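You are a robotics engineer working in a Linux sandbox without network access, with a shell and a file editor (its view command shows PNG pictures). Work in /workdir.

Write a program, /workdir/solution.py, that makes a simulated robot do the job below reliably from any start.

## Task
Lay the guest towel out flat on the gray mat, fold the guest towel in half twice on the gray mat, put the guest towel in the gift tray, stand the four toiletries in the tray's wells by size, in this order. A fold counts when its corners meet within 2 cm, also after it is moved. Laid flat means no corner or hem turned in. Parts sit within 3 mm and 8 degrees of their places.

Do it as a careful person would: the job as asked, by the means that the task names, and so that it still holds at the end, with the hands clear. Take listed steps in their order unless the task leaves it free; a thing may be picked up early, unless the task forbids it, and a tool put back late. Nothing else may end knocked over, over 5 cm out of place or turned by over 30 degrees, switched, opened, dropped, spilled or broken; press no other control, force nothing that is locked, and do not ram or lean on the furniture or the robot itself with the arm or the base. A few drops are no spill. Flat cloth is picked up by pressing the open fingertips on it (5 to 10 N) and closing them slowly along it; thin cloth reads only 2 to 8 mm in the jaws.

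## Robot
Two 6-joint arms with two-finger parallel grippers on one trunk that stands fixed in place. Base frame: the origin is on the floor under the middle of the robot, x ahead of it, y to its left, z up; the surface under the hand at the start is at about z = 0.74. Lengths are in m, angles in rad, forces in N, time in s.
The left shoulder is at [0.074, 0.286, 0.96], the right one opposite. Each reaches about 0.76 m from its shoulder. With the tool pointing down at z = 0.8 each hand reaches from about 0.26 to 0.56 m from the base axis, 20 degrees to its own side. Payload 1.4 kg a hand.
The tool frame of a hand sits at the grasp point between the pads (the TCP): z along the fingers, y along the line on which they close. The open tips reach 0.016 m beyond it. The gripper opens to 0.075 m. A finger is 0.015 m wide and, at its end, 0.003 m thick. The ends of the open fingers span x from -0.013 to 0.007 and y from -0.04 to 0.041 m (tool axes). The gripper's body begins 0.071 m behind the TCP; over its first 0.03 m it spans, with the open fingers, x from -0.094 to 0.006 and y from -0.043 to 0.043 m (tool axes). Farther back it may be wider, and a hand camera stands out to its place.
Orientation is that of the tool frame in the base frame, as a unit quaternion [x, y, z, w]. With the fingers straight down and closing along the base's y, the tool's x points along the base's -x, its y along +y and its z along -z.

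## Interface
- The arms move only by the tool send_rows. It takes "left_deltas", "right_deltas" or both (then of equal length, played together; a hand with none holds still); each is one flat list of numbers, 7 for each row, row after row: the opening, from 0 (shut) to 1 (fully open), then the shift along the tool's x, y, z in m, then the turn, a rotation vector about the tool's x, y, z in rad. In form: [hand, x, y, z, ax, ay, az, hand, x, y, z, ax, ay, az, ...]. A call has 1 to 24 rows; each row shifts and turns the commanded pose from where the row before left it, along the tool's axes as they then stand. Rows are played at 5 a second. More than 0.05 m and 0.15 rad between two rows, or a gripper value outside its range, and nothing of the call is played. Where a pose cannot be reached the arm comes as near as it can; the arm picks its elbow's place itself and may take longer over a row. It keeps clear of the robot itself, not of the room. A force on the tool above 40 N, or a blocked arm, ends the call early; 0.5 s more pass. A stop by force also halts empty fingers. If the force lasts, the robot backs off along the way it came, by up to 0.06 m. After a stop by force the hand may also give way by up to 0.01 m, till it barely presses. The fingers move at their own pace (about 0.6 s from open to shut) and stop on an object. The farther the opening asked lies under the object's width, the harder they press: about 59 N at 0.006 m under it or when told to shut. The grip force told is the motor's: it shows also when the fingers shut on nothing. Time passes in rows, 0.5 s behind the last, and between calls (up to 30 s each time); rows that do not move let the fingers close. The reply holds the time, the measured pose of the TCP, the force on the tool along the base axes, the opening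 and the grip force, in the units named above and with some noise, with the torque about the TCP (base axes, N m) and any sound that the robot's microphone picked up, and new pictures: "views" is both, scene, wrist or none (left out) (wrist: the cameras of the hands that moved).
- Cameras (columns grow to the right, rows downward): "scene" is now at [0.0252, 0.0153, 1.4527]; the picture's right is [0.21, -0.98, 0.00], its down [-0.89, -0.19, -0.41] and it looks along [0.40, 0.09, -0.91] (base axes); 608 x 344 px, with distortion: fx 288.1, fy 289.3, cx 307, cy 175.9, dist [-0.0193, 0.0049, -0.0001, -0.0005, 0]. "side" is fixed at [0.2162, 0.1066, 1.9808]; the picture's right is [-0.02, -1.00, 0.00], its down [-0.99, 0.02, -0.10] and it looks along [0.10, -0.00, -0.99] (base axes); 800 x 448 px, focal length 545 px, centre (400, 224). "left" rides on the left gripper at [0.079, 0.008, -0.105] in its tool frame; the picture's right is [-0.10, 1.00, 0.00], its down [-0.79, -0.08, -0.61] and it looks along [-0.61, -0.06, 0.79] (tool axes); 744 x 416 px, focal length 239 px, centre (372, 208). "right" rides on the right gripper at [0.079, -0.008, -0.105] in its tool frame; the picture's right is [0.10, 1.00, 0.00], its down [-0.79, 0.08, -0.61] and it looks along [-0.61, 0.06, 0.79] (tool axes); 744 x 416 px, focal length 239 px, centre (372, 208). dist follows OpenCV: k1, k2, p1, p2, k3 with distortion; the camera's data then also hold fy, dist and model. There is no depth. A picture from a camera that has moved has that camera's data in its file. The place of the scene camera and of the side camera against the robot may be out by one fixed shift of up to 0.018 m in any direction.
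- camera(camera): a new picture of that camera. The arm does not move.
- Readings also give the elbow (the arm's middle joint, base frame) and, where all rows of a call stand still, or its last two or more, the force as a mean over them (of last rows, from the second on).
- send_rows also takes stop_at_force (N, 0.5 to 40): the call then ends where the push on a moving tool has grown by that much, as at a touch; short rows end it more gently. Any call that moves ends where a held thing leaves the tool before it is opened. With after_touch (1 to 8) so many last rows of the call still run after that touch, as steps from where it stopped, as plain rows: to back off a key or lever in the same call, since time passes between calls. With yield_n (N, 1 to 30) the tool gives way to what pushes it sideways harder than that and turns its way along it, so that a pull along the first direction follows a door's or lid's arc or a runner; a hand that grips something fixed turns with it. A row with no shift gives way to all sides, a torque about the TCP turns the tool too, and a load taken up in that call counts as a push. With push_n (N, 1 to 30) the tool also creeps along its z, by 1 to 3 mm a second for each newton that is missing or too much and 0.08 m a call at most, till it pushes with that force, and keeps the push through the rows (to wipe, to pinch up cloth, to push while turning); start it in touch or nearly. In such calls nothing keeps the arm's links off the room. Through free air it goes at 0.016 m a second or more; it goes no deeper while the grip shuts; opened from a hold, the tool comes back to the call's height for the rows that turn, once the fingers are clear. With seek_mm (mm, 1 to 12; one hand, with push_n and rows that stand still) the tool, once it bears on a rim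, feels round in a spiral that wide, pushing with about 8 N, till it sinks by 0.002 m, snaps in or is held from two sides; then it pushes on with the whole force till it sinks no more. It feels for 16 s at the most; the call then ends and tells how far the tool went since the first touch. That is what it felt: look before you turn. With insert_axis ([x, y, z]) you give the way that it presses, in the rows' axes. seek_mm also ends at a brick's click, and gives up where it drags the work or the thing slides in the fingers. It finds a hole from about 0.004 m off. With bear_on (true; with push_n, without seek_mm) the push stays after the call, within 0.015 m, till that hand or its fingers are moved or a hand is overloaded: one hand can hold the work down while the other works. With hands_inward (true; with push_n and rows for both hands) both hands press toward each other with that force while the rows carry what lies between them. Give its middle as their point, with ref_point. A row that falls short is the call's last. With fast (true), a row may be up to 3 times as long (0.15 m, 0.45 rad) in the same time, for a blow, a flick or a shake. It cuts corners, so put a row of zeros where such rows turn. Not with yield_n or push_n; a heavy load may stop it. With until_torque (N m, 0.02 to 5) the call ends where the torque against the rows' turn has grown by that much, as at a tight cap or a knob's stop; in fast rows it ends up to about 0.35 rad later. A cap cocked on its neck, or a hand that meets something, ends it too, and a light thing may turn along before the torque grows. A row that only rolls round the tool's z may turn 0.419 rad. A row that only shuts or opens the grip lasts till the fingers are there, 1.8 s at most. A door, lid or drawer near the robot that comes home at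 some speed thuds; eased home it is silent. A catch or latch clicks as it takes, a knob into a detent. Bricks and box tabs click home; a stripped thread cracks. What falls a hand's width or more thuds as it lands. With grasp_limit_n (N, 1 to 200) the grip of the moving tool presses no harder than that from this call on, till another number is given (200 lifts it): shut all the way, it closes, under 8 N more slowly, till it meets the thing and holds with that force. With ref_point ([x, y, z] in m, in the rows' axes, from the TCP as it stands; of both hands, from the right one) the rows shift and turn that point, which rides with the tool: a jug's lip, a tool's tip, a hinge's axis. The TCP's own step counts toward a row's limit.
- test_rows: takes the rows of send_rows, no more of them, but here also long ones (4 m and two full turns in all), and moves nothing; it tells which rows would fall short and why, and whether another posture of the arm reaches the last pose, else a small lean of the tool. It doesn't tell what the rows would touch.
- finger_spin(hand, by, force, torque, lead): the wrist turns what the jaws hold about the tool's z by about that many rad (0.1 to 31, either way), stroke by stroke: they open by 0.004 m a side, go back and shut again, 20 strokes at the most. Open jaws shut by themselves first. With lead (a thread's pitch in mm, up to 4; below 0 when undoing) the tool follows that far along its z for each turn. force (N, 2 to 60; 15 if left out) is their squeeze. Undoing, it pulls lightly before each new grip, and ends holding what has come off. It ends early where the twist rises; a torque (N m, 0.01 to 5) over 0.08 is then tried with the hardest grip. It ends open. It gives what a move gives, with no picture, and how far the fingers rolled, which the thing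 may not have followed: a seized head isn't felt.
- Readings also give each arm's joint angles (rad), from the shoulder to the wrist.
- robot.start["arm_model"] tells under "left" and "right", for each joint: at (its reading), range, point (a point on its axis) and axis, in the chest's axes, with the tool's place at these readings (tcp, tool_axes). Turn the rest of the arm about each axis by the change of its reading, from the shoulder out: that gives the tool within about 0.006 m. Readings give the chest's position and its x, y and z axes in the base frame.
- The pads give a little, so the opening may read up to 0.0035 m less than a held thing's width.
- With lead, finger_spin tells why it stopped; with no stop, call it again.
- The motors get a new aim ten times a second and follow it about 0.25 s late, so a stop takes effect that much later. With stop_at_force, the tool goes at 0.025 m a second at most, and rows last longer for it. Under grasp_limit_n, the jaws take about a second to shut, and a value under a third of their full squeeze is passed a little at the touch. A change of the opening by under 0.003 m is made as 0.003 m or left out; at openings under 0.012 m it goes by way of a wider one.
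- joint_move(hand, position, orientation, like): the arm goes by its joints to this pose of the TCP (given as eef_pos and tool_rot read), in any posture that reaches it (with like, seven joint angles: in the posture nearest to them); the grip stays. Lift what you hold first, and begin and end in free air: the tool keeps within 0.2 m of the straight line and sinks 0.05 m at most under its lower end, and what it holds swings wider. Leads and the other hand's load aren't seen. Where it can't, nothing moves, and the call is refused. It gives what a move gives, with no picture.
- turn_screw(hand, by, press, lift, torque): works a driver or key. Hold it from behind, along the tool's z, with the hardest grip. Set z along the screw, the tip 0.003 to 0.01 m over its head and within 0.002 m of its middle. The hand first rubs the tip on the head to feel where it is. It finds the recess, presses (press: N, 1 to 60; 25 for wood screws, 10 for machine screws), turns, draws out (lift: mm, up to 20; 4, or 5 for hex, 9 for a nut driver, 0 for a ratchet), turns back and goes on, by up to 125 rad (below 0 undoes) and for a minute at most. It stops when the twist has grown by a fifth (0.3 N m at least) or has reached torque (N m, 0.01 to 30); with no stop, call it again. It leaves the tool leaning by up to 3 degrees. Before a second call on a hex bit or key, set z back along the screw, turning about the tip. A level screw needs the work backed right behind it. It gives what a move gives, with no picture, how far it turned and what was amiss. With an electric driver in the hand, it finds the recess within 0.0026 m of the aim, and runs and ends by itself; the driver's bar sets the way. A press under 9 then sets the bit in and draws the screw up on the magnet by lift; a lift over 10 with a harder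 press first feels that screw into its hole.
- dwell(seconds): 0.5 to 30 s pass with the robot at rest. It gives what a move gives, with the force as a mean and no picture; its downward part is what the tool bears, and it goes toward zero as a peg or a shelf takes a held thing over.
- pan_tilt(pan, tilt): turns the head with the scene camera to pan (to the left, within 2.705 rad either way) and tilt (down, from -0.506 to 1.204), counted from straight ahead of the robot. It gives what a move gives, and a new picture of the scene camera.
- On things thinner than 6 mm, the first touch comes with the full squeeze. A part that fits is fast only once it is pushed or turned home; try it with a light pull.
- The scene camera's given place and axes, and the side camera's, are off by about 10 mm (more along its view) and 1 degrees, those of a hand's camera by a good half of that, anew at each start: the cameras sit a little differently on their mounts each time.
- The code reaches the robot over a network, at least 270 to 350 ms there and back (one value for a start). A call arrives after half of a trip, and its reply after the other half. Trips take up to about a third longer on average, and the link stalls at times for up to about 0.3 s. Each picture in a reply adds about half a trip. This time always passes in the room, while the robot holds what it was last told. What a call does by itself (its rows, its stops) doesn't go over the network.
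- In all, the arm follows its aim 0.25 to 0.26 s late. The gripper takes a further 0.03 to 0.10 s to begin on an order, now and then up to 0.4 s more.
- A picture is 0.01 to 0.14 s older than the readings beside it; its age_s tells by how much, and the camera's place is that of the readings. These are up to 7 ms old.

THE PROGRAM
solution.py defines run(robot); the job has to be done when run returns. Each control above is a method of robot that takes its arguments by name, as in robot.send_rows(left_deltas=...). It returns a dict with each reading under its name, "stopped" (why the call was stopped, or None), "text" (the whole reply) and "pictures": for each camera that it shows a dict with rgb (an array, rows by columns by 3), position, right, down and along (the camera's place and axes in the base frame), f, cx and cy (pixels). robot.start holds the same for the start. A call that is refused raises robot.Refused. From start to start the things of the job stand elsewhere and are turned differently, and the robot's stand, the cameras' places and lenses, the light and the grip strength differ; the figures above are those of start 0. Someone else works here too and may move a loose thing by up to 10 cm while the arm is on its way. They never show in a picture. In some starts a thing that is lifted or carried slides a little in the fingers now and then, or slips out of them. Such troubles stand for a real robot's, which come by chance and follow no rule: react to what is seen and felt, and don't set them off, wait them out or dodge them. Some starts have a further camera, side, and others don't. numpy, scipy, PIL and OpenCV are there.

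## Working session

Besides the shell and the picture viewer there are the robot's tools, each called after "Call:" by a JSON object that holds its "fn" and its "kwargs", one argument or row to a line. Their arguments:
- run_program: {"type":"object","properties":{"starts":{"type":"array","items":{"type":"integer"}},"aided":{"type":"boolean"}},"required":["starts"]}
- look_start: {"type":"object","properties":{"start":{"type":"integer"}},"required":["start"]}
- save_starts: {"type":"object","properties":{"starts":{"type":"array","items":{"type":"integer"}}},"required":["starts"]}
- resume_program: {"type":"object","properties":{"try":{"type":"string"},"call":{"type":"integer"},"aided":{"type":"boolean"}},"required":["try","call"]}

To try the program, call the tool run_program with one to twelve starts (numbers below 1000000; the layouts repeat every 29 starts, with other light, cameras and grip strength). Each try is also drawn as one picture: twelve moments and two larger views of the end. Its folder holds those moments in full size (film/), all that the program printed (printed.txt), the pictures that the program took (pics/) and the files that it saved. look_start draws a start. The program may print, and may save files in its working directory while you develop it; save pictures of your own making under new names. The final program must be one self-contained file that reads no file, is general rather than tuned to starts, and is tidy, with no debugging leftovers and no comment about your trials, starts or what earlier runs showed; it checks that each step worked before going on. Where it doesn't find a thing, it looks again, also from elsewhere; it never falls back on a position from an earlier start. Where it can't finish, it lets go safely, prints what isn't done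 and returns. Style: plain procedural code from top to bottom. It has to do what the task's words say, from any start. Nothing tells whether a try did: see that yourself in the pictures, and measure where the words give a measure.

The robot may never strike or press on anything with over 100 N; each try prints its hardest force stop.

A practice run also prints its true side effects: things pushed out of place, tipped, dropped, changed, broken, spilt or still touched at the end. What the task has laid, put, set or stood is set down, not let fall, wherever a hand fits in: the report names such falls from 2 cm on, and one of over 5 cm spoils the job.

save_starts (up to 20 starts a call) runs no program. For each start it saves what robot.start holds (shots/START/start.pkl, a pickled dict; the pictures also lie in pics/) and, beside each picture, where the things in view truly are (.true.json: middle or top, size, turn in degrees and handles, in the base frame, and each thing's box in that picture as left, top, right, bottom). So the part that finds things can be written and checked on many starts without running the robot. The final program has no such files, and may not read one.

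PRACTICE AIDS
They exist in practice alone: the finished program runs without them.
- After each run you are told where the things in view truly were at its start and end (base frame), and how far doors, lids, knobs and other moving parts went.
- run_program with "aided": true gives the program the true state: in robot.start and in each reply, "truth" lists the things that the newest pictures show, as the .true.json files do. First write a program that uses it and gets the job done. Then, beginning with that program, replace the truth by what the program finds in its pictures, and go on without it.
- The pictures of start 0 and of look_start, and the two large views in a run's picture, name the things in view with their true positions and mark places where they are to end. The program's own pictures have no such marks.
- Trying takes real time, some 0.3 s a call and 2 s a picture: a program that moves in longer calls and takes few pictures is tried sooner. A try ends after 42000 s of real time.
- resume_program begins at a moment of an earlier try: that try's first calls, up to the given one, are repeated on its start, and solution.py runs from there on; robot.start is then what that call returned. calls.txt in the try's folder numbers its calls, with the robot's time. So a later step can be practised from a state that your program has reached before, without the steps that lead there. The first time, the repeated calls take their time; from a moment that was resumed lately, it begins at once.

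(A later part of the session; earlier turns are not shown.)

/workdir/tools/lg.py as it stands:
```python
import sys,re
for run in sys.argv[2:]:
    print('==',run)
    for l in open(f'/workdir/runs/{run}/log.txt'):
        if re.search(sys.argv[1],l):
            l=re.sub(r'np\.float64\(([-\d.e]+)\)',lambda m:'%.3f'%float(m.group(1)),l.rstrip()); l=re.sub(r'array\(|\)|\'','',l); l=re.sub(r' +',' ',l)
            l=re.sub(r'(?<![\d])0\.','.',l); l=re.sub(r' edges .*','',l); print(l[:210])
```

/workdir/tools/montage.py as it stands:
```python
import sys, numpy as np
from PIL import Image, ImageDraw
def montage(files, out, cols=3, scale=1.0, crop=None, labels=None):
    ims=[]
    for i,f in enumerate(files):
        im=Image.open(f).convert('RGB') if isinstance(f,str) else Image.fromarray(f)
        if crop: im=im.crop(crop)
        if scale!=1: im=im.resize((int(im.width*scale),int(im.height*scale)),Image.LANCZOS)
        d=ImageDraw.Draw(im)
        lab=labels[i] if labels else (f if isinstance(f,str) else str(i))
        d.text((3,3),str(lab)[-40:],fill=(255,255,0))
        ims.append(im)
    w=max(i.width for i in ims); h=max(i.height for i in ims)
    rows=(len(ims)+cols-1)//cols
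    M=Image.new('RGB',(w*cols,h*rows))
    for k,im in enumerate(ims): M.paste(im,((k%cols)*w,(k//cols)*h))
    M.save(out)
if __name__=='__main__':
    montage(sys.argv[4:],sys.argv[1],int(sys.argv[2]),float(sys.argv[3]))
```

Call:
{"fn": "run_program", "kwargs": {
  "starts": [3,34,68,99,132,163,194,224,256,288,296,327],
  "aided": true
}}

```text
start 3: the program ran to its end; ended at 94 s after 38 calls; force stops 0; side effects: none; picture: runs/016_start3/film.png
truly, at the start (base frame, m): guest towel middle [0.443, 0.432, 0.761], its own corners [[0.403, 0.538, 0.743], [0.375, 0.381, 0.743], [0.344, 0.329, 0.743], [0.457, 0.526, 0.787]], 31% lying open; gray mat top [0.421, 0.24, 0.74], turned -90.0 degrees; gift tray top [0.452, -0.006, 0.755], turned -87.0 degrees; gift tray middle [0.454, -0.042, 0.762], turned -87.0 degrees; hand cream pot middle [0.285, -0.033, 0.774], turned -87.0 degrees; rose oil vial middle [0.292, -0.159, 0.785], turned -87.0 degrees; bath salts tube middle [0.281, 0.047, 0.779], turned -87.0 degrees; balm stick middle [0.298, -0.115, 0.783], turned 85.0 degrees; black prep board middle [0.414, -0.044, 0.745], turned -87.0 degrees
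truly, at the end (base frame, m): guest towel middle [0.375, 0.466, 0.764], its own corners [[0.431, 0.457, 0.743], [0.332, 0.545, 0.743], [0.332, 0.436, 0.793], [0.366, 0.468, 0.768]], 20% lying open; gray mat top [0.421, 0.24, 0.74], turned -90.0 degrees; gift tray top [0.452, -0.006, 0.755], turned -87.0 degrees; gift tray middle [0.454, -0.042, 0.762], turned -87.0 degrees; hand cream pot middle [0.285, -0.033, 0.774], turned -87.0 degrees; rose oil vial middle [0.292, -0.159, 0.785], turned -87.0 degrees; bath salts tube middle [0.281, 0.047, 0.779], turned -87.0 degrees; balm stick middle [0.298, -0.115, 0.783], turned 85.0 degrees

start 34: the program ran to its end; ended at 161 s after 62 calls; force stops 0; side effects: none; picture: runs/016_start34/film.png
truly, at the start (base frame, m): guest towel middle [0.443, 0.482, 0.761], its own corners [[0.403, 0.588, 0.743], [0.375, 0.431, 0.743], [0.344, 0.379, 0.743], [0.457, 0.576, 0.787]], 31% lying open; gray mat top [0.421, 0.29, 0.74], turned -90.0 degrees; gift tray top [0.447, 0.031, 0.755], turned -90.0 degrees; gift tray middle [0.447, -0.005, 0.762], turned -90.0 degrees; hand cream pot middle [0.279, 0.012, 0.774], turned -90.0 degrees; rose oil vial middle [0.28, -0.114, 0.785], turned -90.0 degrees; bath salts tube middle [0.279, 0.092, 0.779], turned -90.0 degrees; balm stick middle [0.279, -0.056, 0.783], turned -90.0 degrees; black prep board middle [0.407, -0.005, 0.745], turned -90.0 degrees
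truly, at the end (base frame, m): guest towel middle [0.34, 0.412, 0.751], its own corners [[0.309, 0.526, 0.743], [0.302, 0.607, 0.782], [0.399, 0.26, 0.743], [0.327, 0.36, 0.743]], 46% lying open; gray mat top [0.421, 0.29, 0.74], turned -90.0 degrees; gift tray top [0.447, 0.031, 0.755], turned -90.0 degrees; gift tray middle [0.447, -0.005, 0.762], turned -90.0 degrees; hand cream pot middle [0.279, 0.012, 0.774], turned -90.0 degrees; rose oil vial middle [0.28, -0.114, 0.785], turned -90.0 degrees; bath salts tube middle [0.279, 0.092, 0.779], turned -90.0 degrees; balm stick middle [0.279, -0.056, 0.783], turned -90.0 degrees

start 68: the program ran to its end; ended at 164 s after 68 calls; force stops 0; side effects: none; picture: runs/016_start68/film.png
truly, at the start (base frame, m): guest towel middle [0.393, 0.432, 0.761], its own corners [[0.353, 0.538, 0.743], [0.325, 0.382, 0.743], [0.294, 0.329, 0.743], [0.407, 0.526, 0.787]], 31% lying open; gray mat top [0.371, 0.24, 0.74], turned -90.0 degrees; gift tray top [0.505, 0.07, 0.755], turned 178.0 degrees; gift tray middle [0.469, 0.071, 0.762], turned 178.0 degrees; hand cream pot middle [0.255, 0.001, 0.774], turned -89.0 degrees; rose oil vial middle [0.258, -0.125, 0.785], turned -89.0 degrees; bath salts tube middle [0.358, -0.121, 0.779], turned 92.0 degrees; balm stick middle [0.284, 0.064, 0.783], turned 167.0 degrees; black prep board middle [0.383, -0.014, 0.745], turned -89.0 degrees
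truly, at the end (base frame, m): guest towel middle [0.331, 0.488, 0.752], its own corners [[0.356, 0.292, 0.743], [0.369, 0.477, 0.743], [0.25, 0.626, 0.743], [0.36, 0.433, 0.743]], 44% lying open; gray mat top [0.371, 0.24, 0.74], turned -90.0 degrees; gift tray top [0.505, 0.07, 0.755], turned 178.0 degrees; gift tray middle [0.469, 0.071, 0.762], turned 178.0 degrees; hand cream pot middle [0.255, 0.001, 0.774], turned -89.0 degrees; rose oil vial middle [0.258, -0.125, 0.785], turned -89.0 degrees; bath salts tube middle [0.358, -0.121, 0.779], turned 92.0 degrees; balm stick middle [0.284, 0.064, 0.783], turned 167.0 degrees

start 99: the program ran to its end; ended at 149 s after 63 calls; force stops 0; side effects: none; picture: runs/016_start99/film.png
truly, at the start (base frame, m): guest towel middle [0.343, 0.382, 0.761], its own corners [[0.303, 0.488, 0.743], [0.275, 0.331, 0.743], [0.244, 0.279, 0.743], [0.357, 0.476, 0.787]], 31% lying open; gray mat top [0.321, 0.19, 0.74], turned -90.0 degrees; gift tray top [0.396, 0.039, 0.755], turned -83.0 degrees; gift tray middle [0.401, 0.004, 0.762], turned -83.0 degrees; hand cream pot middle [0.21, -0.057, 0.774], turned -90.0 degrees; rose oil vial middle [0.211, -0.183, 0.785], turned -90.0 degrees; bath salts tube middle [0.21, 0.023, 0.779], turned -90.0 degrees; balm stick middle [0.29, -0.203, 0.783], turned -176.0 degrees; black prep board middle [0.339, -0.074, 0.745], turned -90.0 degrees
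truly, at the end (base frame, m): guest towel middle [0.324, 0.337, 0.751], its own corners [[0.472, 0.174, 0.743], [0.259, 0.209, 0.751], [0.234, 0.545, 0.745], [0.357, 0.356, 0.754]], 44% lying open; gray mat top [0.321, 0.19, 0.74], turned -90.0 degrees; gift tray top [0.396, 0.039, 0.755], turned -83.0 degrees; gift tray middle [0.401, 0.004, 0.762], turned -83.0 degrees; hand cream pot middle [0.21, -0.057, 0.774], turned -90.0 degrees; rose oil vial middle [0.211, -0.183, 0.785], turned -90.0 degrees; bath salts tube middle [0.21, 0.023, 0.779], turned -90.0 degrees; balm stick middle [0.29, -0.203, 0.783], turned -176.0 degrees

start 132: the program ran to its end; ended at 205 s after 88 calls; force stops 0; side effects: guest towel is still touched; picture: runs/016_start132/film.png
truly, at the start (base frame, m): guest towel middle [0.443, 0.332, 0.761], its own corners [[0.403, 0.438, 0.743], [0.375, 0.281, 0.743], [0.344, 0.229, 0.743], [0.457, 0.426, 0.787]], 31% lying open; gray mat top [0.421, 0.14, 0.74], turned -90.0 degrees; gift tray top [0.526, -0.1, 0.755], turned -178.0 degrees; gift tray middle [0.49, -0.101, 0.762], turned -178.0 degrees; hand cream pot middle [0.279, -0.139, 0.774], turned -88.0 degrees; rose oil vial middle [0.337, -0.276, 0.785], turned -114.0 degrees; bath salts tube middle [0.276, -0.059, 0.779], turned -88.0 degrees; balm stick middle [0.391, -0.261, 0.783], turned -110.0 degrees; black prep board middle [0.407, -0.153, 0.745], turned -88.0 degrees
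truly, at the end (base frame, m): guest towel middle [0.345, 0.257, 0.76], its own corners [[0.499, 0.42, 0.743], [0.243, 0.454, 0.747], [0.241, 0.109, 0.87], [0.42, 0.053, 0.749]], 89% lying open; gray mat top [0.421, 0.14, 0.74], turned -90.0 degrees; gift tray top [0.526, -0.1, 0.755], turned -178.0 degrees; gift tray middle [0.49, -0.101, 0.762], turned -178.0 degrees; hand cream pot middle [0.279, -0.139, 0.774], turned -88.0 degrees; rose oil vial middle [0.337, -0.276, 0.785], turned -114.0 degrees; bath salts tube middle [0.276, -0.059, 0.779], turned -88.0 degrees; balm stick middle [0.391, -0.261, 0.783], turned -110.0 degrees; black prep board middle [0.407, -0.153, 0.745], turned -88.0 degrees

start 163: the program ran to its end; ended at 145 s after 51 calls; force stops 0; side effects: none; picture: runs/016_start163/film.png
truly, at the start (base frame, m): guest towel middle [0.493, 0.432, 0.761], its own corners [[0.453, 0.538, 0.743], [0.425, 0.382, 0.743], [0.394, 0.329, 0.743], [0.507, 0.526, 0.787]], 31% lying open; gray mat top [0.471, 0.24, 0.74], turned -90.0 degrees; gift tray top [0.541, 0.047, 0.755], turned -173.0 degrees; gift tray middle [0.506, 0.043, 0.762], turned -173.0 degrees; hand cream pot middle [0.324, -0.039, 0.774], turned -90.0 degrees; rose oil vial middle [0.324, -0.165, 0.785], turned -90.0 degrees; bath salts tube middle [0.324, 0.041, 0.779], turned -90.0 degrees; balm stick middle [0.324, -0.107, 0.783], turned -90.0 degrees; black prep board middle [0.452, -0.057, 0.745], turned -90.0 degrees
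truly, at the end (base frame, m): guest towel middle [0.383, 0.49, 0.763], its own corners [[0.404, 0.533, 0.743], [0.292, 0.434, 0.746], [0.337, 0.492, 0.805], [0.334, 0.551, 0.744]], 22% lying open; gray mat top [0.471, 0.24, 0.74], turned -90.0 degrees; gift tray top [0.541, 0.047, 0.755], turned -173.0 degrees; gift tray middle [0.506, 0.043, 0.762], turned -173.0 degrees; hand cream pot middle [0.324, -0.039, 0.774], turned -90.0 degrees; rose oil vial middle [0.324, -0.165, 0.785], turned -90.0 degrees; bath salts tube middle [0.324, 0.041, 0.779], turned -90.0 degrees; balm stick middle [0.324, -0.107, 0.783], turned -90.0 degrees

start 194: the program ran to its end; ended at 162 s after 59 calls; force stops 0; side effects: none; picture: runs/016_start194/film.png
truly, at the start (base frame, m): guest towel middle [0.493, 0.432, 0.761], its own corners [[0.453, 0.538, 0.743], [0.425, 0.381, 0.743], [0.394, 0.329, 0.743], [0.507, 0.526, 0.787]], 31% lying open; gray mat top [0.471, 0.24, 0.74], turned -90.0 degrees; gift tray top [0.501, -0.024, 0.755], turned -90.0 degrees; gift tray middle [0.501, -0.06, 0.762], turned -90.0 degrees; hand cream pot middle [0.333, -0.042, 0.774], turned -90.0 degrees; rose oil vial middle [0.332, -0.244, 0.754], turned -1.0 degrees; bath salts tube middle [0.333, 0.038, 0.779], turned -90.0 degrees; balm stick middle [0.333, -0.11, 0.783], turned -90.0 degrees; black prep board middle [0.461, -0.06, 0.745], turned -90.0 degrees
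truly, at the end (base frame, m): guest towel middle [0.364, 0.432, 0.759], its own corners [[0.352, 0.421, 0.752], [0.318, 0.416, 0.758], [0.267, 0.411, 0.743], [0.415, 0.479, 0.747]], 26% lying open; gray mat top [0.471, 0.24, 0.74], turned -90.0 degrees; gift tray top [0.501, -0.024, 0.755], turned -90.0 degrees; gift tray middle [0.501, -0.06, 0.762], turned -90.0 degrees; hand cream pot middle [0.333, -0.042, 0.774], turned -90.0 degrees; rose oil vial middle [0.332, -0.244, 0.754], turned -1.0 degrees; bath salts tube middle [0.333, 0.038, 0.779], turned -90.0 degrees; balm stick middle [0.333, -0.11, 0.783], turned -90.0 degrees

start 224: the program ran to its end; ended at 144 s after 53 calls; force stops 0; side effects: none; picture: runs/016_start224/film.png
truly, at the start (base frame, m): guest towel middle [0.493, 0.432, 0.761], its own corners [[0.453, 0.538, 0.743], [0.425, 0.382, 0.743], [0.394, 0.329, 0.743], [0.507, 0.526, 0.787]], 31% lying open; gray mat top [0.471, 0.24, 0.74], turned -90.0 degrees; gift tray top [0.525, 0.072, 0.755], turned -103.0 degrees; gift tray middle [0.517, 0.037, 0.762], turned -103.0 degrees; hand cream pot middle [0.408, -0.212, 0.77], turned 109.0 degrees; rose oil vial middle [0.333, -0.168, 0.785], turned -90.0 degrees; bath salts tube middle [0.333, 0.038, 0.779], turned -90.0 degrees; balm stick middle [0.333, -0.11, 0.783], turned -90.0 degrees; black prep board middle [0.461, -0.06, 0.745], turned -90.0 degrees
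truly, at the end (base frame, m): guest towel middle [0.376, 0.429, 0.753], its own corners [[0.453, 0.233, 0.744], [0.313, 0.379, 0.753], [0.333, 0.654, 0.746], [0.338, 0.45, 0.745]], 43% lying open; gray mat top [0.471, 0.24, 0.74], turned -90.0 degrees; gift tray top [0.525, 0.072, 0.755], turned -103.0 degrees; gift tray middle [0.517, 0.037, 0.762], turned -103.0 degrees; hand cream pot middle [0.408, -0.212, 0.77], turned 109.0 degrees; rose oil vial middle [0.333, -0.168, 0.785], turned -90.0 degrees; bath salts tube middle [0.333, 0.038, 0.779], turned -90.0 degrees; balm stick middle [0.333, -0.11, 0.783], turned -90.0 degrees

start 256: the program ran to its end; ended at 237 s after 110 calls; force stops 0; side effects: none; picture: runs/016_start256/film.png
truly, at the start (base frame, m): guest towel middle [0.443, 0.532, 0.761], its own corners [[0.403, 0.638, 0.743], [0.375, 0.481, 0.743], [0.344, 0.429, 0.743], [0.457, 0.626, 0.787]], 31% lying open; gray mat top [0.421, 0.34, 0.74], turned -90.0 degrees; gift tray top [0.446, 0.088, 0.755], turned -90.0 degrees; gift tray middle [0.447, 0.052, 0.762], turned -90.0 degrees; hand cream pot middle [0.278, 0.07, 0.774], turned -90.0 degrees; rose oil vial middle [0.279, -0.056, 0.785], turned -90.0 degrees; bath salts tube middle [0.278, 0.15, 0.779], turned -90.0 degrees; balm stick middle [0.296, -0.015, 0.783], turned 105.0 degrees; black prep board middle [0.407, 0.052, 0.745], turned -90.0 degrees
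truly, at the end (base frame, m): guest towel middle [0.432, 0.12, 0.772], its own corners [[0.393, 0.038, 0.783], [0.423, 0.259, 0.776], [0.559, 0.04, 0.759], [0.55, 0.09, 0.758]], 33% lying open; gray mat top [0.421, 0.34, 0.74], turned -90.0 degrees; gift tray top [0.447, 0.089, 0.755], turned -90.0 degrees; gift tray middle [0.447, 0.053, 0.762], turned -90.0 degrees; hand cream pot middle [0.278, 0.07, 0.774], turned -90.0 degrees; rose oil vial middle [0.279, -0.056, 0.785], turned -90.0 degrees; bath salts tube middle [0.278, 0.15, 0.779], turned -90.0 degrees; balm stick middle [0.296, -0.015, 0.783], turned 105.0 degrees

start 288: the program ran to its end; ended at 164 s after 62 calls; force stops 0; side effects: none; picture: runs/016_start288/film.png
truly, at the start (base frame, m): guest towel middle [0.443, 0.482, 0.761], its own corners [[0.403, 0.588, 0.743], [0.375, 0.431, 0.743], [0.344, 0.379, 0.743], [0.457, 0.576, 0.787]], 31% lying open; gray mat top [0.421, 0.29, 0.74], turned -90.0 degrees; gift tray top [0.451, 0.026, 0.755], turned -90.0 degrees; gift tray middle [0.451, -0.01, 0.762], turned -90.0 degrees; hand cream pot middle [0.283, 0.008, 0.774], turned -90.0 degrees; rose oil vial middle [0.283, -0.118, 0.785], turned -90.0 degrees; bath salts tube middle [0.283, 0.088, 0.779], turned -90.0 degrees; balm stick middle [0.299, -0.075, 0.783], turned -122.0 degrees; black prep board middle [0.411, -0.01, 0.745], turned -90.0 degrees
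truly, at the end (base frame, m): guest towel middle [0.335, 0.46, 0.758], its own corners [[0.297, 0.318, 0.743], [0.358, 0.488, 0.743], [0.386, 0.452, 0.778], [0.276, 0.377, 0.743]], 26% lying open; gray mat top [0.421, 0.29, 0.74], turned -90.0 degrees; gift tray top [0.451, 0.026, 0.755], turned -90.0 degrees; gift tray middle [0.451, -0.01, 0.762], turned -90.0 degrees; hand cream pot middle [0.283, 0.008, 0.774], turned -90.0 degrees; rose oil vial middle [0.283, -0.118, 0.785], turned -90.0 degrees; bath salts tube middle [0.283, 0.088, 0.779], turned -90.0 degrees; balm stick middle [0.299, -0.075, 0.783], turned -122.0 degrees

start 296: the program ran to its end; ended at 116 s after 42 calls; force stops 0; side effects: none; picture: runs/016_start296/film.png
truly, at the start (base frame, m): guest towel middle [0.493, 0.432, 0.761], its own corners [[0.453, 0.538, 0.743], [0.425, 0.381, 0.743], [0.394, 0.329, 0.743], [0.507, 0.526, 0.787]], 31% lying open; gray mat top [0.471, 0.24, 0.74], turned -90.0 degrees; gift tray top [0.501, -0.024, 0.755], turned -90.0 degrees; gift tray middle [0.501, -0.06, 0.762], turned -90.0 degrees; hand cream pot middle [0.333, -0.042, 0.774], turned -90.0 degrees; rose oil vial middle [0.327, -0.19, 0.785], turned 85.0 degrees; bath salts tube middle [0.333, 0.038, 0.779], turned -90.0 degrees; balm stick middle [0.333, -0.11, 0.783], turned -90.0 degrees; black prep board middle [0.461, -0.06, 0.745], turned -90.0 degrees
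truly, at the end (base frame, m): guest towel middle [0.4, 0.372, 0.762], its own corners [[0.364, 0.35, 0.743], [0.373, 0.337, 0.75], [0.374, 0.456, 0.743], [0.327, 0.451, 0.743]], 23% lying open; gray mat top [0.471, 0.24, 0.74], turned -90.0 degrees; gift tray top [0.501, -0.024, 0.755], turned -90.0 degrees; gift tray middle [0.501, -0.06, 0.762], turned -90.0 degrees; hand cream pot middle [0.333, -0.042, 0.774], turned -90.0 degrees; rose oil vial middle [0.327, -0.19, 0.785], turned 85.0 degrees; bath salts tube middle [0.333, 0.038, 0.779], turned -90.0 degrees; balm stick middle [0.333, -0.11, 0.783], turned -90.0 degrees

start 327: the program ran to its end; ended at 95 s after 38 calls; force stops 0; side effects: none; picture: runs/016_start327/film.png
truly, at the start (base frame, m): guest towel middle [0.393, 0.482, 0.761], its own corners [[0.353, 0.588, 0.743], [0.325, 0.432, 0.743], [0.294, 0.379, 0.743], [0.407, 0.576, 0.787]], 31% lying open; gray mat top [0.371, 0.29, 0.74], turned -90.0 degrees; gift tray top [0.401, 0.026, 0.755], turned -90.0 degrees; gift tray middle [0.401, -0.01, 0.762], turned -90.0 degrees; hand cream pot middle [0.233, 0.008, 0.774], turned -90.0 degrees; rose oil vial middle [0.233, -0.118, 0.785], turned -90.0 degrees; bath salts tube middle [0.233, 0.088, 0.779], turned -90.0 degrees; balm stick middle [0.233, -0.06, 0.783], turned -90.0 degrees; black prep board middle [0.361, -0.01, 0.745], turned -90.0 degrees
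truly, at the end (base frame, m): guest towel middle [0.403, 0.461, 0.756], its own corners [[0.372, 0.302, 0.747], [0.269, 0.452, 0.743], [0.387, 0.573, 0.751], [0.385, 0.563, 0.743]], 33% lying open; gray mat top [0.371, 0.29, 0.74], turned -90.0 degrees; gift tray top [0.401, 0.026, 0.755], turned -90.0 degrees; gift tray middle [0.401, -0.01, 0.762], turned -90.0 degrees; hand cream pot middle [0.233, 0.008, 0.774], turned -90.0 degrees; rose oil vial middle [0.233, -0.118, 0.785], turned -90.0 degrees; bath salts tube middle [0.233, 0.088, 0.779], turned -90.0 degrees; balm stick middle [0.233, -0.06, 0.783], turned -90.0 degrees
```

```bash
cd /workdir; python3 tools/lg.py 'wish|SECOND|MISS|FLAT|closed|look[0-9]|spread' runs/016_start* | sed -E 's/TOWEL \[\[.*\]\] //' | cut -c1-150 | grep -v "wish" | head -220
```

```text
== runs/016_start132Traceback (most recent call last):
  File "/workdir/tools/lg.py", line 4, in <module>
    for l in open(f'/workdir/runs/{run}/log.txt'):
             ~~~~^^^^^^^^^^^^^^^^^^^^^^^^^^^^^^^^
FileNotFoundError: [Errno 2] No such file or directory: '/workdir/runs/runs/016_start132/log.txt'
```

```bash
cd /workdir && cat tools/plan.py tools/lg.py tools/env.py tools/wr.py
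```

```text
# montage of scene pictures in plan view at logged tags; usage: plan.py out cols TAGREGEX run [run...]   (run may be NNN for all starts)
import sys,re; sys.path.insert(0,'/workdir/tools')
from env import *
load_src('a_base','b_move','c_see','d_survey',g=globals())
ims=[];labs=[];runs=[]
for a in sys.argv[4:]: runs+=[a] if '_' in a else sorted((os.path.basename(d) for d in glob.glob(f'/workdir/runs/{a}_start*')),key=lambda s:int(s.split('start')[-1]))
for run in runs:
    tr=trace(run); n=0; state.update({k:v for k,v in tr[-1]['st'].items()}); m=state['mat']
    for l in open(f'/workdir/runs/{run}/log.txt'):
        if l.startswith('  #'): n=int(l.split()[0][1:])
        t=re.match(r"\[\d+\] ([\w ]+?) TOWEL",l)
        if not t or not re.fullmatch(sys.argv[3],t.group(1)): continue
        r=full_reply(run,tr[n])
        if 'scene' not in r['pictures']: continue
        v=picture('scene',r); lo=[-0.27,-0.45 if t.group(1) in('moved','laid4') else -0.2]
        g=plan_grid(0.002,m[:2]+lo,m[:2]+lo+[0.46,0.62])[::-1,::-1]
        px=project(v,at(g,0.745)).astype(np.float32); im=cv2.remap(v['rgb'],px[...,0],px[...,1],cv2.INTER_CUBIC)
        T=things(r).get('guest towel')
        if T:
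            for c,nm in zip(T['own_corners'],'ABCD'):
                q=on_level(v,project(v,c),0.745)[:2]; q=((g[0,0]-q)/0.002)[::-1].astype(int)
                cv2.circle(im,tuple(map(int,q)),2,(255,0,0),-1); cv2.putText(im,nm,(int(q[0])+3,int(q[1])-3),0,0.4,(255,255,0))
        ims.append(im); labs.append(f"{run[9:]} {t.group(1)} #{n} {T and T['lies_open']}")
montage(ims,sys.argv[1],int(sys.argv[2]),labels=labs)
import sys,re
for run in sys.argv[2:]:
    print('==',run)
    for l in open(f'/workdir/runs/{run}/log.txt'):
        if re.search(sys.argv[1],l):
            l=re.sub(r'np\.float64\(([-\d.e]+)\)',lambda m:'%.3f'%float(m.group(1)),l.rstrip()); l=re.sub(r'array\(|\)|\'','',l); l=re.sub(r' +',' ',l)
            l=re.sub(r'(?<![\d])0\.','.',l); l=re.sub(r' edges .*','',l); print(l[:210])
import sys,os,glob,pickle,json,numpy as np
sys.path.insert(0,'/workdir/tools')
from PIL import Image
from montage import montage
import viz
def load_src(*names,g=None):
    for n in names: exec(compile(open(f'/workdir/src/{n}.py').read(),n,'exec'),g)
def trace(run):
    out=[]
    with open(f'/workdir/runs/{run}/trace.pkl','rb') as f:
        while True:
            try: out.append(pickle.load(f))
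            except EOFError: break
    return out
def full_reply(run,e):
    r=dict(e['reply']); r['pictures']={c:dict(p) for c,p in r['pictures'].items()}
    for c in list(r['pictures']):
        f=[x for x in e['files'] if x.endswith(f'_{c}.png')]
        if f: r['pictures'][c]['rgb']=np.array(Image.open(f'/workdir/runs/{run}/pics/{f[-1]}').convert('RGB')); r['pictures'][c]['file']=f[-1]
        else: del r['pictures'][c]
    return r
def things(reply):
    t=reply.get('truth') or []
    return {th['name']+('_top' if 'top' in th else ''):th for th in (t if isinstance(t,list) else t['things'])}
np.set_printoptions(precision=4,suppress=True,linewidth=200)
def draw_edges(g,view,rows,window=3,im=None):
    import cv2
    im=view['rgb'].copy() if im is None else im
    px,n,off,w,inv=g['find_edges'](view,rows,window)
    for p,o,ww,i in zip(px,off,w,inv):
        if i>0: cv2.circle(im,tuple(p.round().astype(int)),1,(0,255,0) if ww>0.3 and abs(o)<1.5 else (255,255,0) if ww>0.3 else (255,0,0),-1)
    return im
# wrist crops: wr.py out cols run:file,file ...
import sys; sys.path.insert(0,'/workdir/tools')
from env import *
import cv2
ims=[];labs=[]
for a in sys.argv[3:]:
    run,_,fs=a.partition(':')
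    for f in fs.split(','):
        f=f[:-1].zfill(3)+'_'+{'l':'left','r':'right','s':'scene'}[f[-1]]
        im=np.array(Image.open(f'/workdir/runs/{run}/pics/{f}.png').convert('RGB'))
        im=im[::-1,::-1][110:350,222:522] if 'scene' not in f else im[60:300,150:450]
        ims.append(cv2.resize(np.ascontiguousarray(im),None,fx=1.3,fy=1.3,interpolation=cv2.INTER_CUBIC)); labs.append(run[4:]+' '+f)
montage(ims,sys.argv[1],int(sys.argv[2]),labels=labs)
```

```bash
cd /workdir && for n in 3 34 68 99 132 163 194 224 256 288 296 327; do python3 tools/lg.py 'SECOND|MISS|FLAT|closed|look[0-9]|spread|stop' 016_start$n | sed -E 's/TOWEL \[\[.*\]\] //' | cut -c1-110; done | head -220; python3 tools/plan.py tmp/a.png 5 'trailed' 016_start3 016_start34 016_start68 016_start99
```

```text
== 016_start3
[21] look0 open .31 top .799
[34] closed left [-.0016 .0005 .0027] .0058
[45] SECOND (-1.9, 0, 0 False
[56] SECOND (-1.0, 0, -.6 False
[62] MISS
[73] look1 open .19 top .818
[87] closed left [. .005 .0124] .001
[90] MISS
[93] look2 open .2 top .801
== 016_start34
[14] look0 open .31 top .799
[32] closed left [-.002 -.0002 .002 ] .0038
[43] SECOND (-1.5, 0, 0 True
[54] SECOND (-1.2, .5, 0 True
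[65] SECOND (-1.7, 0, 0 False
[76] SECOND (-1.7, -.5, 0 False
[81] MISS
[90] look1 open .23 top .817
[105] closed left [ .002 -.0001 .003 ] .0043
[120] SECOND (-1.7, 0, -.6 False
[131] SECOND (-1.2, -.5, 0 False
[142] SECOND (-1.9, 0, 0 False
[154] SECOND (-1.0, 0, -.6 False
[154] MISS
[160] look2 open .46 top .782
== 016_start68
[13] look0 open .31 top .799
[30] closed left [.0011 .0018 .0039] .0039
 #17 t=39.8 real=144 send_rows {left_deltas: 18} l [.3312, .4929, .9131] F[-1.2, -1.4, 2.9] w.0 g38.7 stopped 
[40] MISS
[46] look1 open .48 top .779
[59] closed left [.0014 .0051 .0041] .0
[71] closed left [-.0022 .005 .0041] .0024
[81] SECOND (-1.2, -.5, 0 False
[92] SECOND (-1.9, 0, 0 False
[103] SECOND (-1.0, 0, -.6 False
[114] SECOND (-.3, 0, -.6 False
[125] SECOND (-1.7, .5, 0 False
[136] SECOND (-.3, 0, 0 False
[147] SECOND (-1.5, 0, 0 False
[157] SECOND (-1.2, .5, 0 False
[157] MISS
[163] look2 open .44 top .777
== 016_start99
[14] look0 open .31 top .799
[32] closed left [ .001 -.0003 .0035] .0029
[42] SECOND (-1.7, .5, 0 False
[54] SECOND (-.3, 0, 0 False
[64] SECOND (-1.5, 0, 0 False
[75] SECOND (-1.2, .5, 0 False
[86] SECOND (-1.7, 0, 0 False
[96] SECOND (-1.7, -.5, 0 True
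[110] closed right [ .0084 .0095 -.0032] .0
[123] closed right [ .0084 .0057 -.0023] .0031
[123] spread .328 .05 [.610, .716] [[-1.4266, -.35 , . ], [1.565, .65 , . ]]
[148] look1 open .44 top .774
== 016_start132
[15] look0 open .31 top .799
[34] closed left [.0017 .0017 .002 ] .0032
[45] SECOND (-1.7, -.5, 0 False
[50] MISS
[60] look1 open .21 top .812
[75] closed left [.003 .0023 .006 ] .0032
[85] SECOND (-1.7, 0, -.6 False
[96] SECOND (-1.2, -.5, 0 False
[107] SECOND (-1.9, 0, 0 False
[119] SECOND (-1.0, 0, -.6 True
[134] closed right [ .0045 .0095 -.0038] .0032
[134] spread .328 .05 [.108, .464] [[-1.572, . , . ], [1.5696, .25 , . ]]
[161] look2 open 1.0 top .75
[161] FLAT
[175] closed right [-.0003 .0222 .003 ] .0032
[188] closed left [.0012 . .0049] .0
[202] closed left [ .0004 -.0011 .0036] .0016
 #88 t=204.8 real=1269 send_rows {right_deltas: 8, left_deltas: 8, views: scene} l [.2767, .4596, .8709] F[.5,
[205] MISS
== 016_start163
[14] look0 open .31 top .799
[32] closed left [-.0014 .0041 .0027] .0041
[43] SECOND (-1.0, 0, -.6 False
[56] SECOND (-.3, 0, -.6 False
[66] SECOND (-1.7, .5, 0 False
[78] SECOND (-.3, 0, 0 False
[89] SECOND (-1.5, 0, 0 False
[100] SECOND (-1.2, .5, 0 False
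[111] SECOND (-1.7, 0, 0 False
[122] SECOND (-1.7, -.5, 0 False
[128] MISS
[144] look1 open .22 top .81
== 016_start194
[14] look0 open .31 top .799
[32] closed left [.0014 .0024 .0032] .0039
[43] SECOND (-1.2, .5, 0 True
[54] SECOND (-1.7, 0, 0 False
[65] SECOND (-1.7, -.5, 0 False
[70] MISS
[86] look1 open .22 top .804
[100] closed left [-.001 .0021 .0054] .0053
[111] SECOND (-1.7, 0, -.6 False
[122] SECOND (-1.2, -.5, 0 False
[133] SECOND (-1.9, 0, 0 False
[144] SECOND (-1.0, 0, -.6 False
[150] MISS
[162] look2 open .26 top .802
== 016_start224
[14] look0 open .31 top .799
[32] closed left [-.0004 .0012 .0005] .0053
[42] SECOND (-1.2, -.5, 0 True
[54] SECOND (-1.9, 0, 0 True
[66] SECOND (-1.0, 0, -.6 False
[78] SECOND (-.3, 0, -.6 False
[88] SECOND (-1.7, .5, 0 False
[100] SECOND (-.3, 0, 0 False
[111] SECOND (-1.5, 0, 0 False
[122] SECOND (-1.2, .5, 0 False
[133] SECOND (-1.7, 0, 0 False
[133] MISS
[144] look1 open .43 top .782
== 016_start256
[14] look0 open .31 top .799
[33] closed left [-.0014 .0036 .0021] .005
[44] SECOND (-.3, 0, 0 False
[55] SECOND (-1.5, 0, 0 True
[66] SECOND (-1.2, .5, 0 True
[80] closed right [-.002 .0087 -.0027] .0033
[80] spread .328 .05 [.905, .939] [[-1.2763, -.25 , . ], [1.5653, .55 , . ]]
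[106] look1 open .99 top .749
[106] FLAT
[121] closed right [-.002 .0078 -.0012] .0053
[134] closed left [ .0003 -.0018 .003 ] .0036
[170] closed left [ .0051 -.0032 .0037] .0026
[208] closed left [.001 .0021 .0027] .0063
== 016_start288
[14] look0 open .31 top .799
[32] closed left [-.0001 .0006 .0016] .0052
[37] MISS
[47] look1 open .23 top .809
[61] closed left [ .0009 -.0006 .0046] .0052
[75] SECOND (-1.7, 0, -.6 False
[87] SECOND (-1.2, -.5, 0 False
[99] SECOND (-1.9, 0, 0 False
[110] SECOND (-1.0, 0, -.6 False
[123] SECOND (-.3, 0, -.6 False
[134] SECOND (-1.7, .5, 0 False
[146] SECOND (-.3, 0, 0 False
[157] SECOND (-1.5, 0, 0 False
[157] MISS
[163] look2 open .26 top .781
== 016_start296
[14] look0 open .31 top .799
[31] closed left [-.0008 .0036 .0028] .0044
[36] MISS
[55] look1 open .22 top .811
[68] closed left [-.0002 -.0052 .0122] .0
[81] closed left [-.0025 -.003 .0106] .0063
[92] SECOND (-1.7, .5, 0 True
[101] MISS
[116] look2 open .23 top .8
== 016_start327
[14] look0 open .31 top .799
[33] closed left [.0004 .0009 .0039] .0043
[44] SECOND (-1.7, 0, 0 False
[55] SECOND (-1.7, -.5, 0 False
[61] MISS
[70] look1 open .23 top .795
[84] closed left [-.002 .0016 .0082] .0038
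 #35 t=88.6 real=445 send_rows {left_deltas: 24} l [.36, .4333, 1.1538] F[.9, .2, .7] w.0 g41.7 stopped in row
[89] MISS
[94] look2 open .33 top .791
```

```bash
cd /workdir && for n in 3 34 68 132 163 194 288 296 327; do echo == $n; grep -B3 MISS runs/016_start$n/log.txt | grep '^  #' | tail -4 | cut -c1-330; done
```

```text
== 3
  #24 t=62.3 real=267 send_rows {'left_deltas': 24} l [0.3369, 0.2273, 1.2] F[-1.9, 3.3, -6.0] w0.0023 g55.2  ['NOTE left hand out of reach, approached as far as the arm can: row 22 (row 22: joint 4 at its end (1 is at the shoulder); short by 0.004 m and 0.122 rad)'] []
  #36 t=89.6 real=519 send_rows {'left_deltas': 7, 'fast': True, 'views': 'wrist'} l [0.3205, 0.4217, 0.815] F[0.6, -1.6, -4.0] w0.075 g0.1   ['046_left.png']
== 34
  #31 t=80.8 real=416 send_rows {'left_deltas': 24} l [0.3401, 0.3452, 1.2032] F[-3.0, 1.1, -7.6] w0.0034 g54.1  ['NOTE left hand out of reach, approached as far as the arm can: row 18 (row 18: joint 4 at its end (1 is at the shoulder); short by 0.004 m and 0.122 rad)'] []
== 68
  #16 t=36.3 real=128 send_rows {'left_deltas': 2, 'views': 'scene'} l [0.339, 0.2919, 1.2024] F[0.9, -1.6, 1.6] w0.0027 g7.5   ['021_scene.png']
  #17 t=39.8 real=144 send_rows {'left_deltas': 18} l [0.3312, 0.4929, 0.9131] F[-1.2, -1.4, 2.9] w0.0 g38.7 stopped in row 12 (left hand): the held thing left the tool; the commanded pose is now the  []
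== 132
  #20 t=50.2 real=225 send_rows {'left_deltas': 24} l [0.3317, 0.228, 1.2025] F[-2.0, 3.3, -6.4] w0.0029 g56.7  ['NOTE left hand out of reach, approached as far as the arm can: row 18 (row 18: joint 4 at its end (1 is at the shoulder); short by 0.002 m and 0.07 rad)'] []
  #87 t=201.5 real=1237 send_rows {'left_deltas': 4, 'views': 'wrist'} l [0.2851, 0.4618, 0.7598] F[2.1, 2.1, 0.3] w0.0016 g56.5   ['104_left.png']
  #88 t=204.8 real=1269 send_rows {'right_deltas': 8, 'left_deltas': 8, 'views': 'scene'} l [0.2767, 0.4596, 0.8709] F[0.5, -1.6, -0.4] w0.0 g39.6 r [0.2452, 0.1246, 0.8719] F[-0.5, 0.1, -0.2] w0.0029 g57.0 stopped in row 7 (left hand): the held thing left the tool; the commanded pose is now the   ['106_scene.png']
== 163
  #47 t=128.0 real=782 send_rows {'left_deltas': 24} l [0.368, 0.3101, 1.2035] F[-1.9, 1.3, -3.8] w0.0037 g52.3  ['NOTE left hand out of reach, approached as far as the arm can: row 21 (row 21: joint 4 at its end (1 is at the shoulder); short by 0.003 m and 0.087 rad)'] []
== 194
  #27 t=70.1 real=335 send_rows {'left_deltas': 24} l [0.3651, 0.2708, 1.2006] F[-1.1, -0.5, -2.5] w0.0031 g60.0  ['NOTE left hand out of reach, approached as far as the arm can: row 19 (row 19: joint 4 at its end (1 is at the shoulder); short by 0.003 m and 0.105 rad)'] []
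  #55 t=150.0 real=988 send_rows {'left_deltas': 24} l [0.3725, 0.2519, 1.2012] F[-3.2, 4.4, -6.8] w0.0031 g59.9  ['NOTE left hand out of reach, approached as far as the arm can: row 21 (row 21: joint 4 at its end (1 is at the shoulder); short by 0.002 m and 0.087 rad)'] []
== 288
  #15 t=37.1 real=127 send_rows {'left_deltas': 24} l [0.4053, 0.3807, 1.2002] F[-6.7, 0.0, -8.6] w0.0032 g54.4  ['NOTE left hand out of reach, approached as far as the arm can: row 16 (row 16: joint 4 at its end (1 is at the shoulder); short by 0.003 m and 0.052 rad)'] []
== 296
  #15 t=36.0 real=139 send_rows {'left_deltas': 24} l [0.4062, 0.2425, 1.2043] F[-3.5, 6.7, -6.0] w0.0038 g52.4  ['NOTE left hand out of reach, approached as far as the arm can: row 20 (row 20: joint 4 at its end (1 is at the shoulder); short by 0.004 m and 0.122 rad)'] []
  #37 t=97.7 real=673 send_rows {'left_deltas': 24} l [0.374, 0.2286, 1.2031] F[-0.2, -1.2, -0.2] w0.0038 g52.4  ['NOTE left hand out of reach, approached as far as the arm can: row 19 (row 19: joint 4 at its end (1 is at the shoulder); short by 0.003 m and 0.07 rad)'] []
  #38 t=100.8 real=696 send_rows {'right_deltas': 11, 'fast': True, 'views': 'wrist'} r [0.3435, 0.2067, 0.8298] F[-8.0, -12.5, 0.1] w0.075 g0.0   ['049_right.png']
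== 327
  #24 t=60.6 real=259 send_rows {'left_deltas': 24} l [0.3303, 0.3133, 1.2067] F[-3.3, 2.4, -7.3] w0.0038 g5.9  ['NOTE left hand out of reach, approached as far as the arm can: row 20 (row 20: joint 4 at its end (1 is at the shoulder); short by 0.004 m and 0.122 rad)'] []
  #35 t=88.6 real=445 send_rows {'left_deltas': 24} l [0.36, 0.4333, 1.1538] F[0.9, 0.2, 0.7] w0.0 g41.7 stopped in row 13 (left hand): the held thing left the tool; the commanded pose is now the  []
```

View /workdir/tmp/a.png

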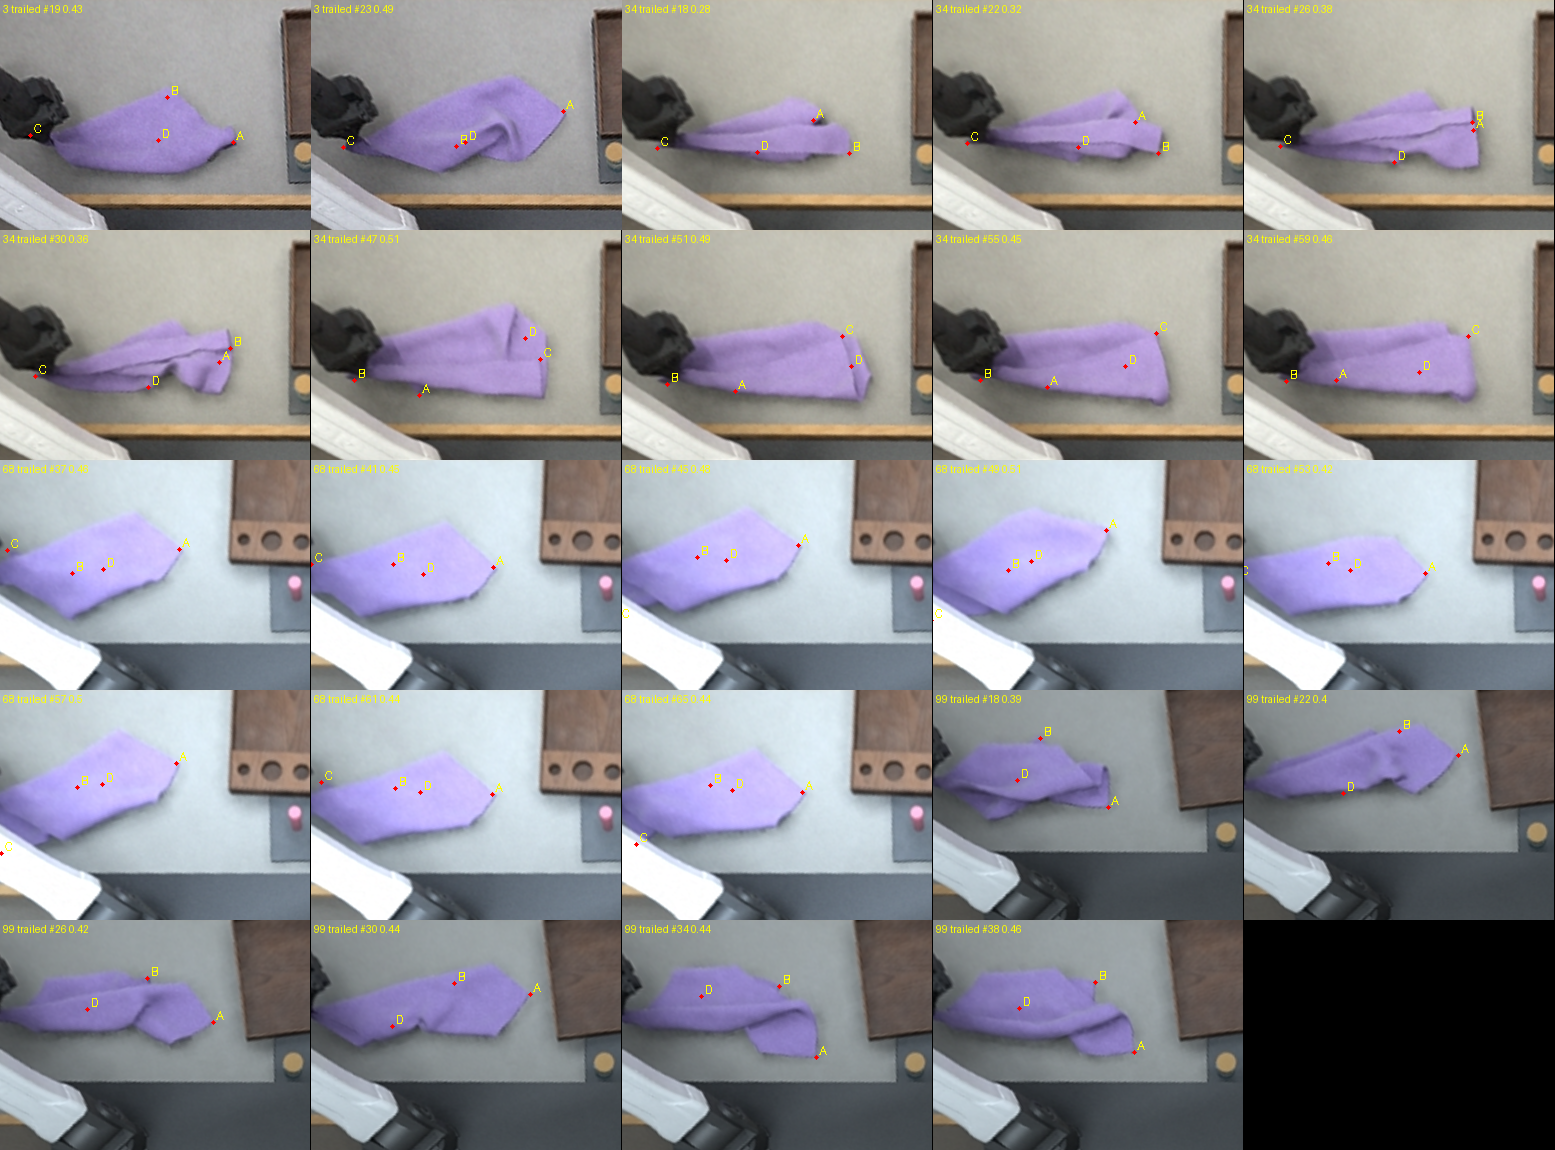

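```bash
cd /workdir && python3 tools/plan.py tmp/a.png 5 'trailed' 016_start132 016_start163 016_start194 016_start256 && python3 tools/plan.py tmp/b.png 5 'trailed' 016_start224 016_start288 016_start296 016_start327; echo ok
```

```text
ok
```

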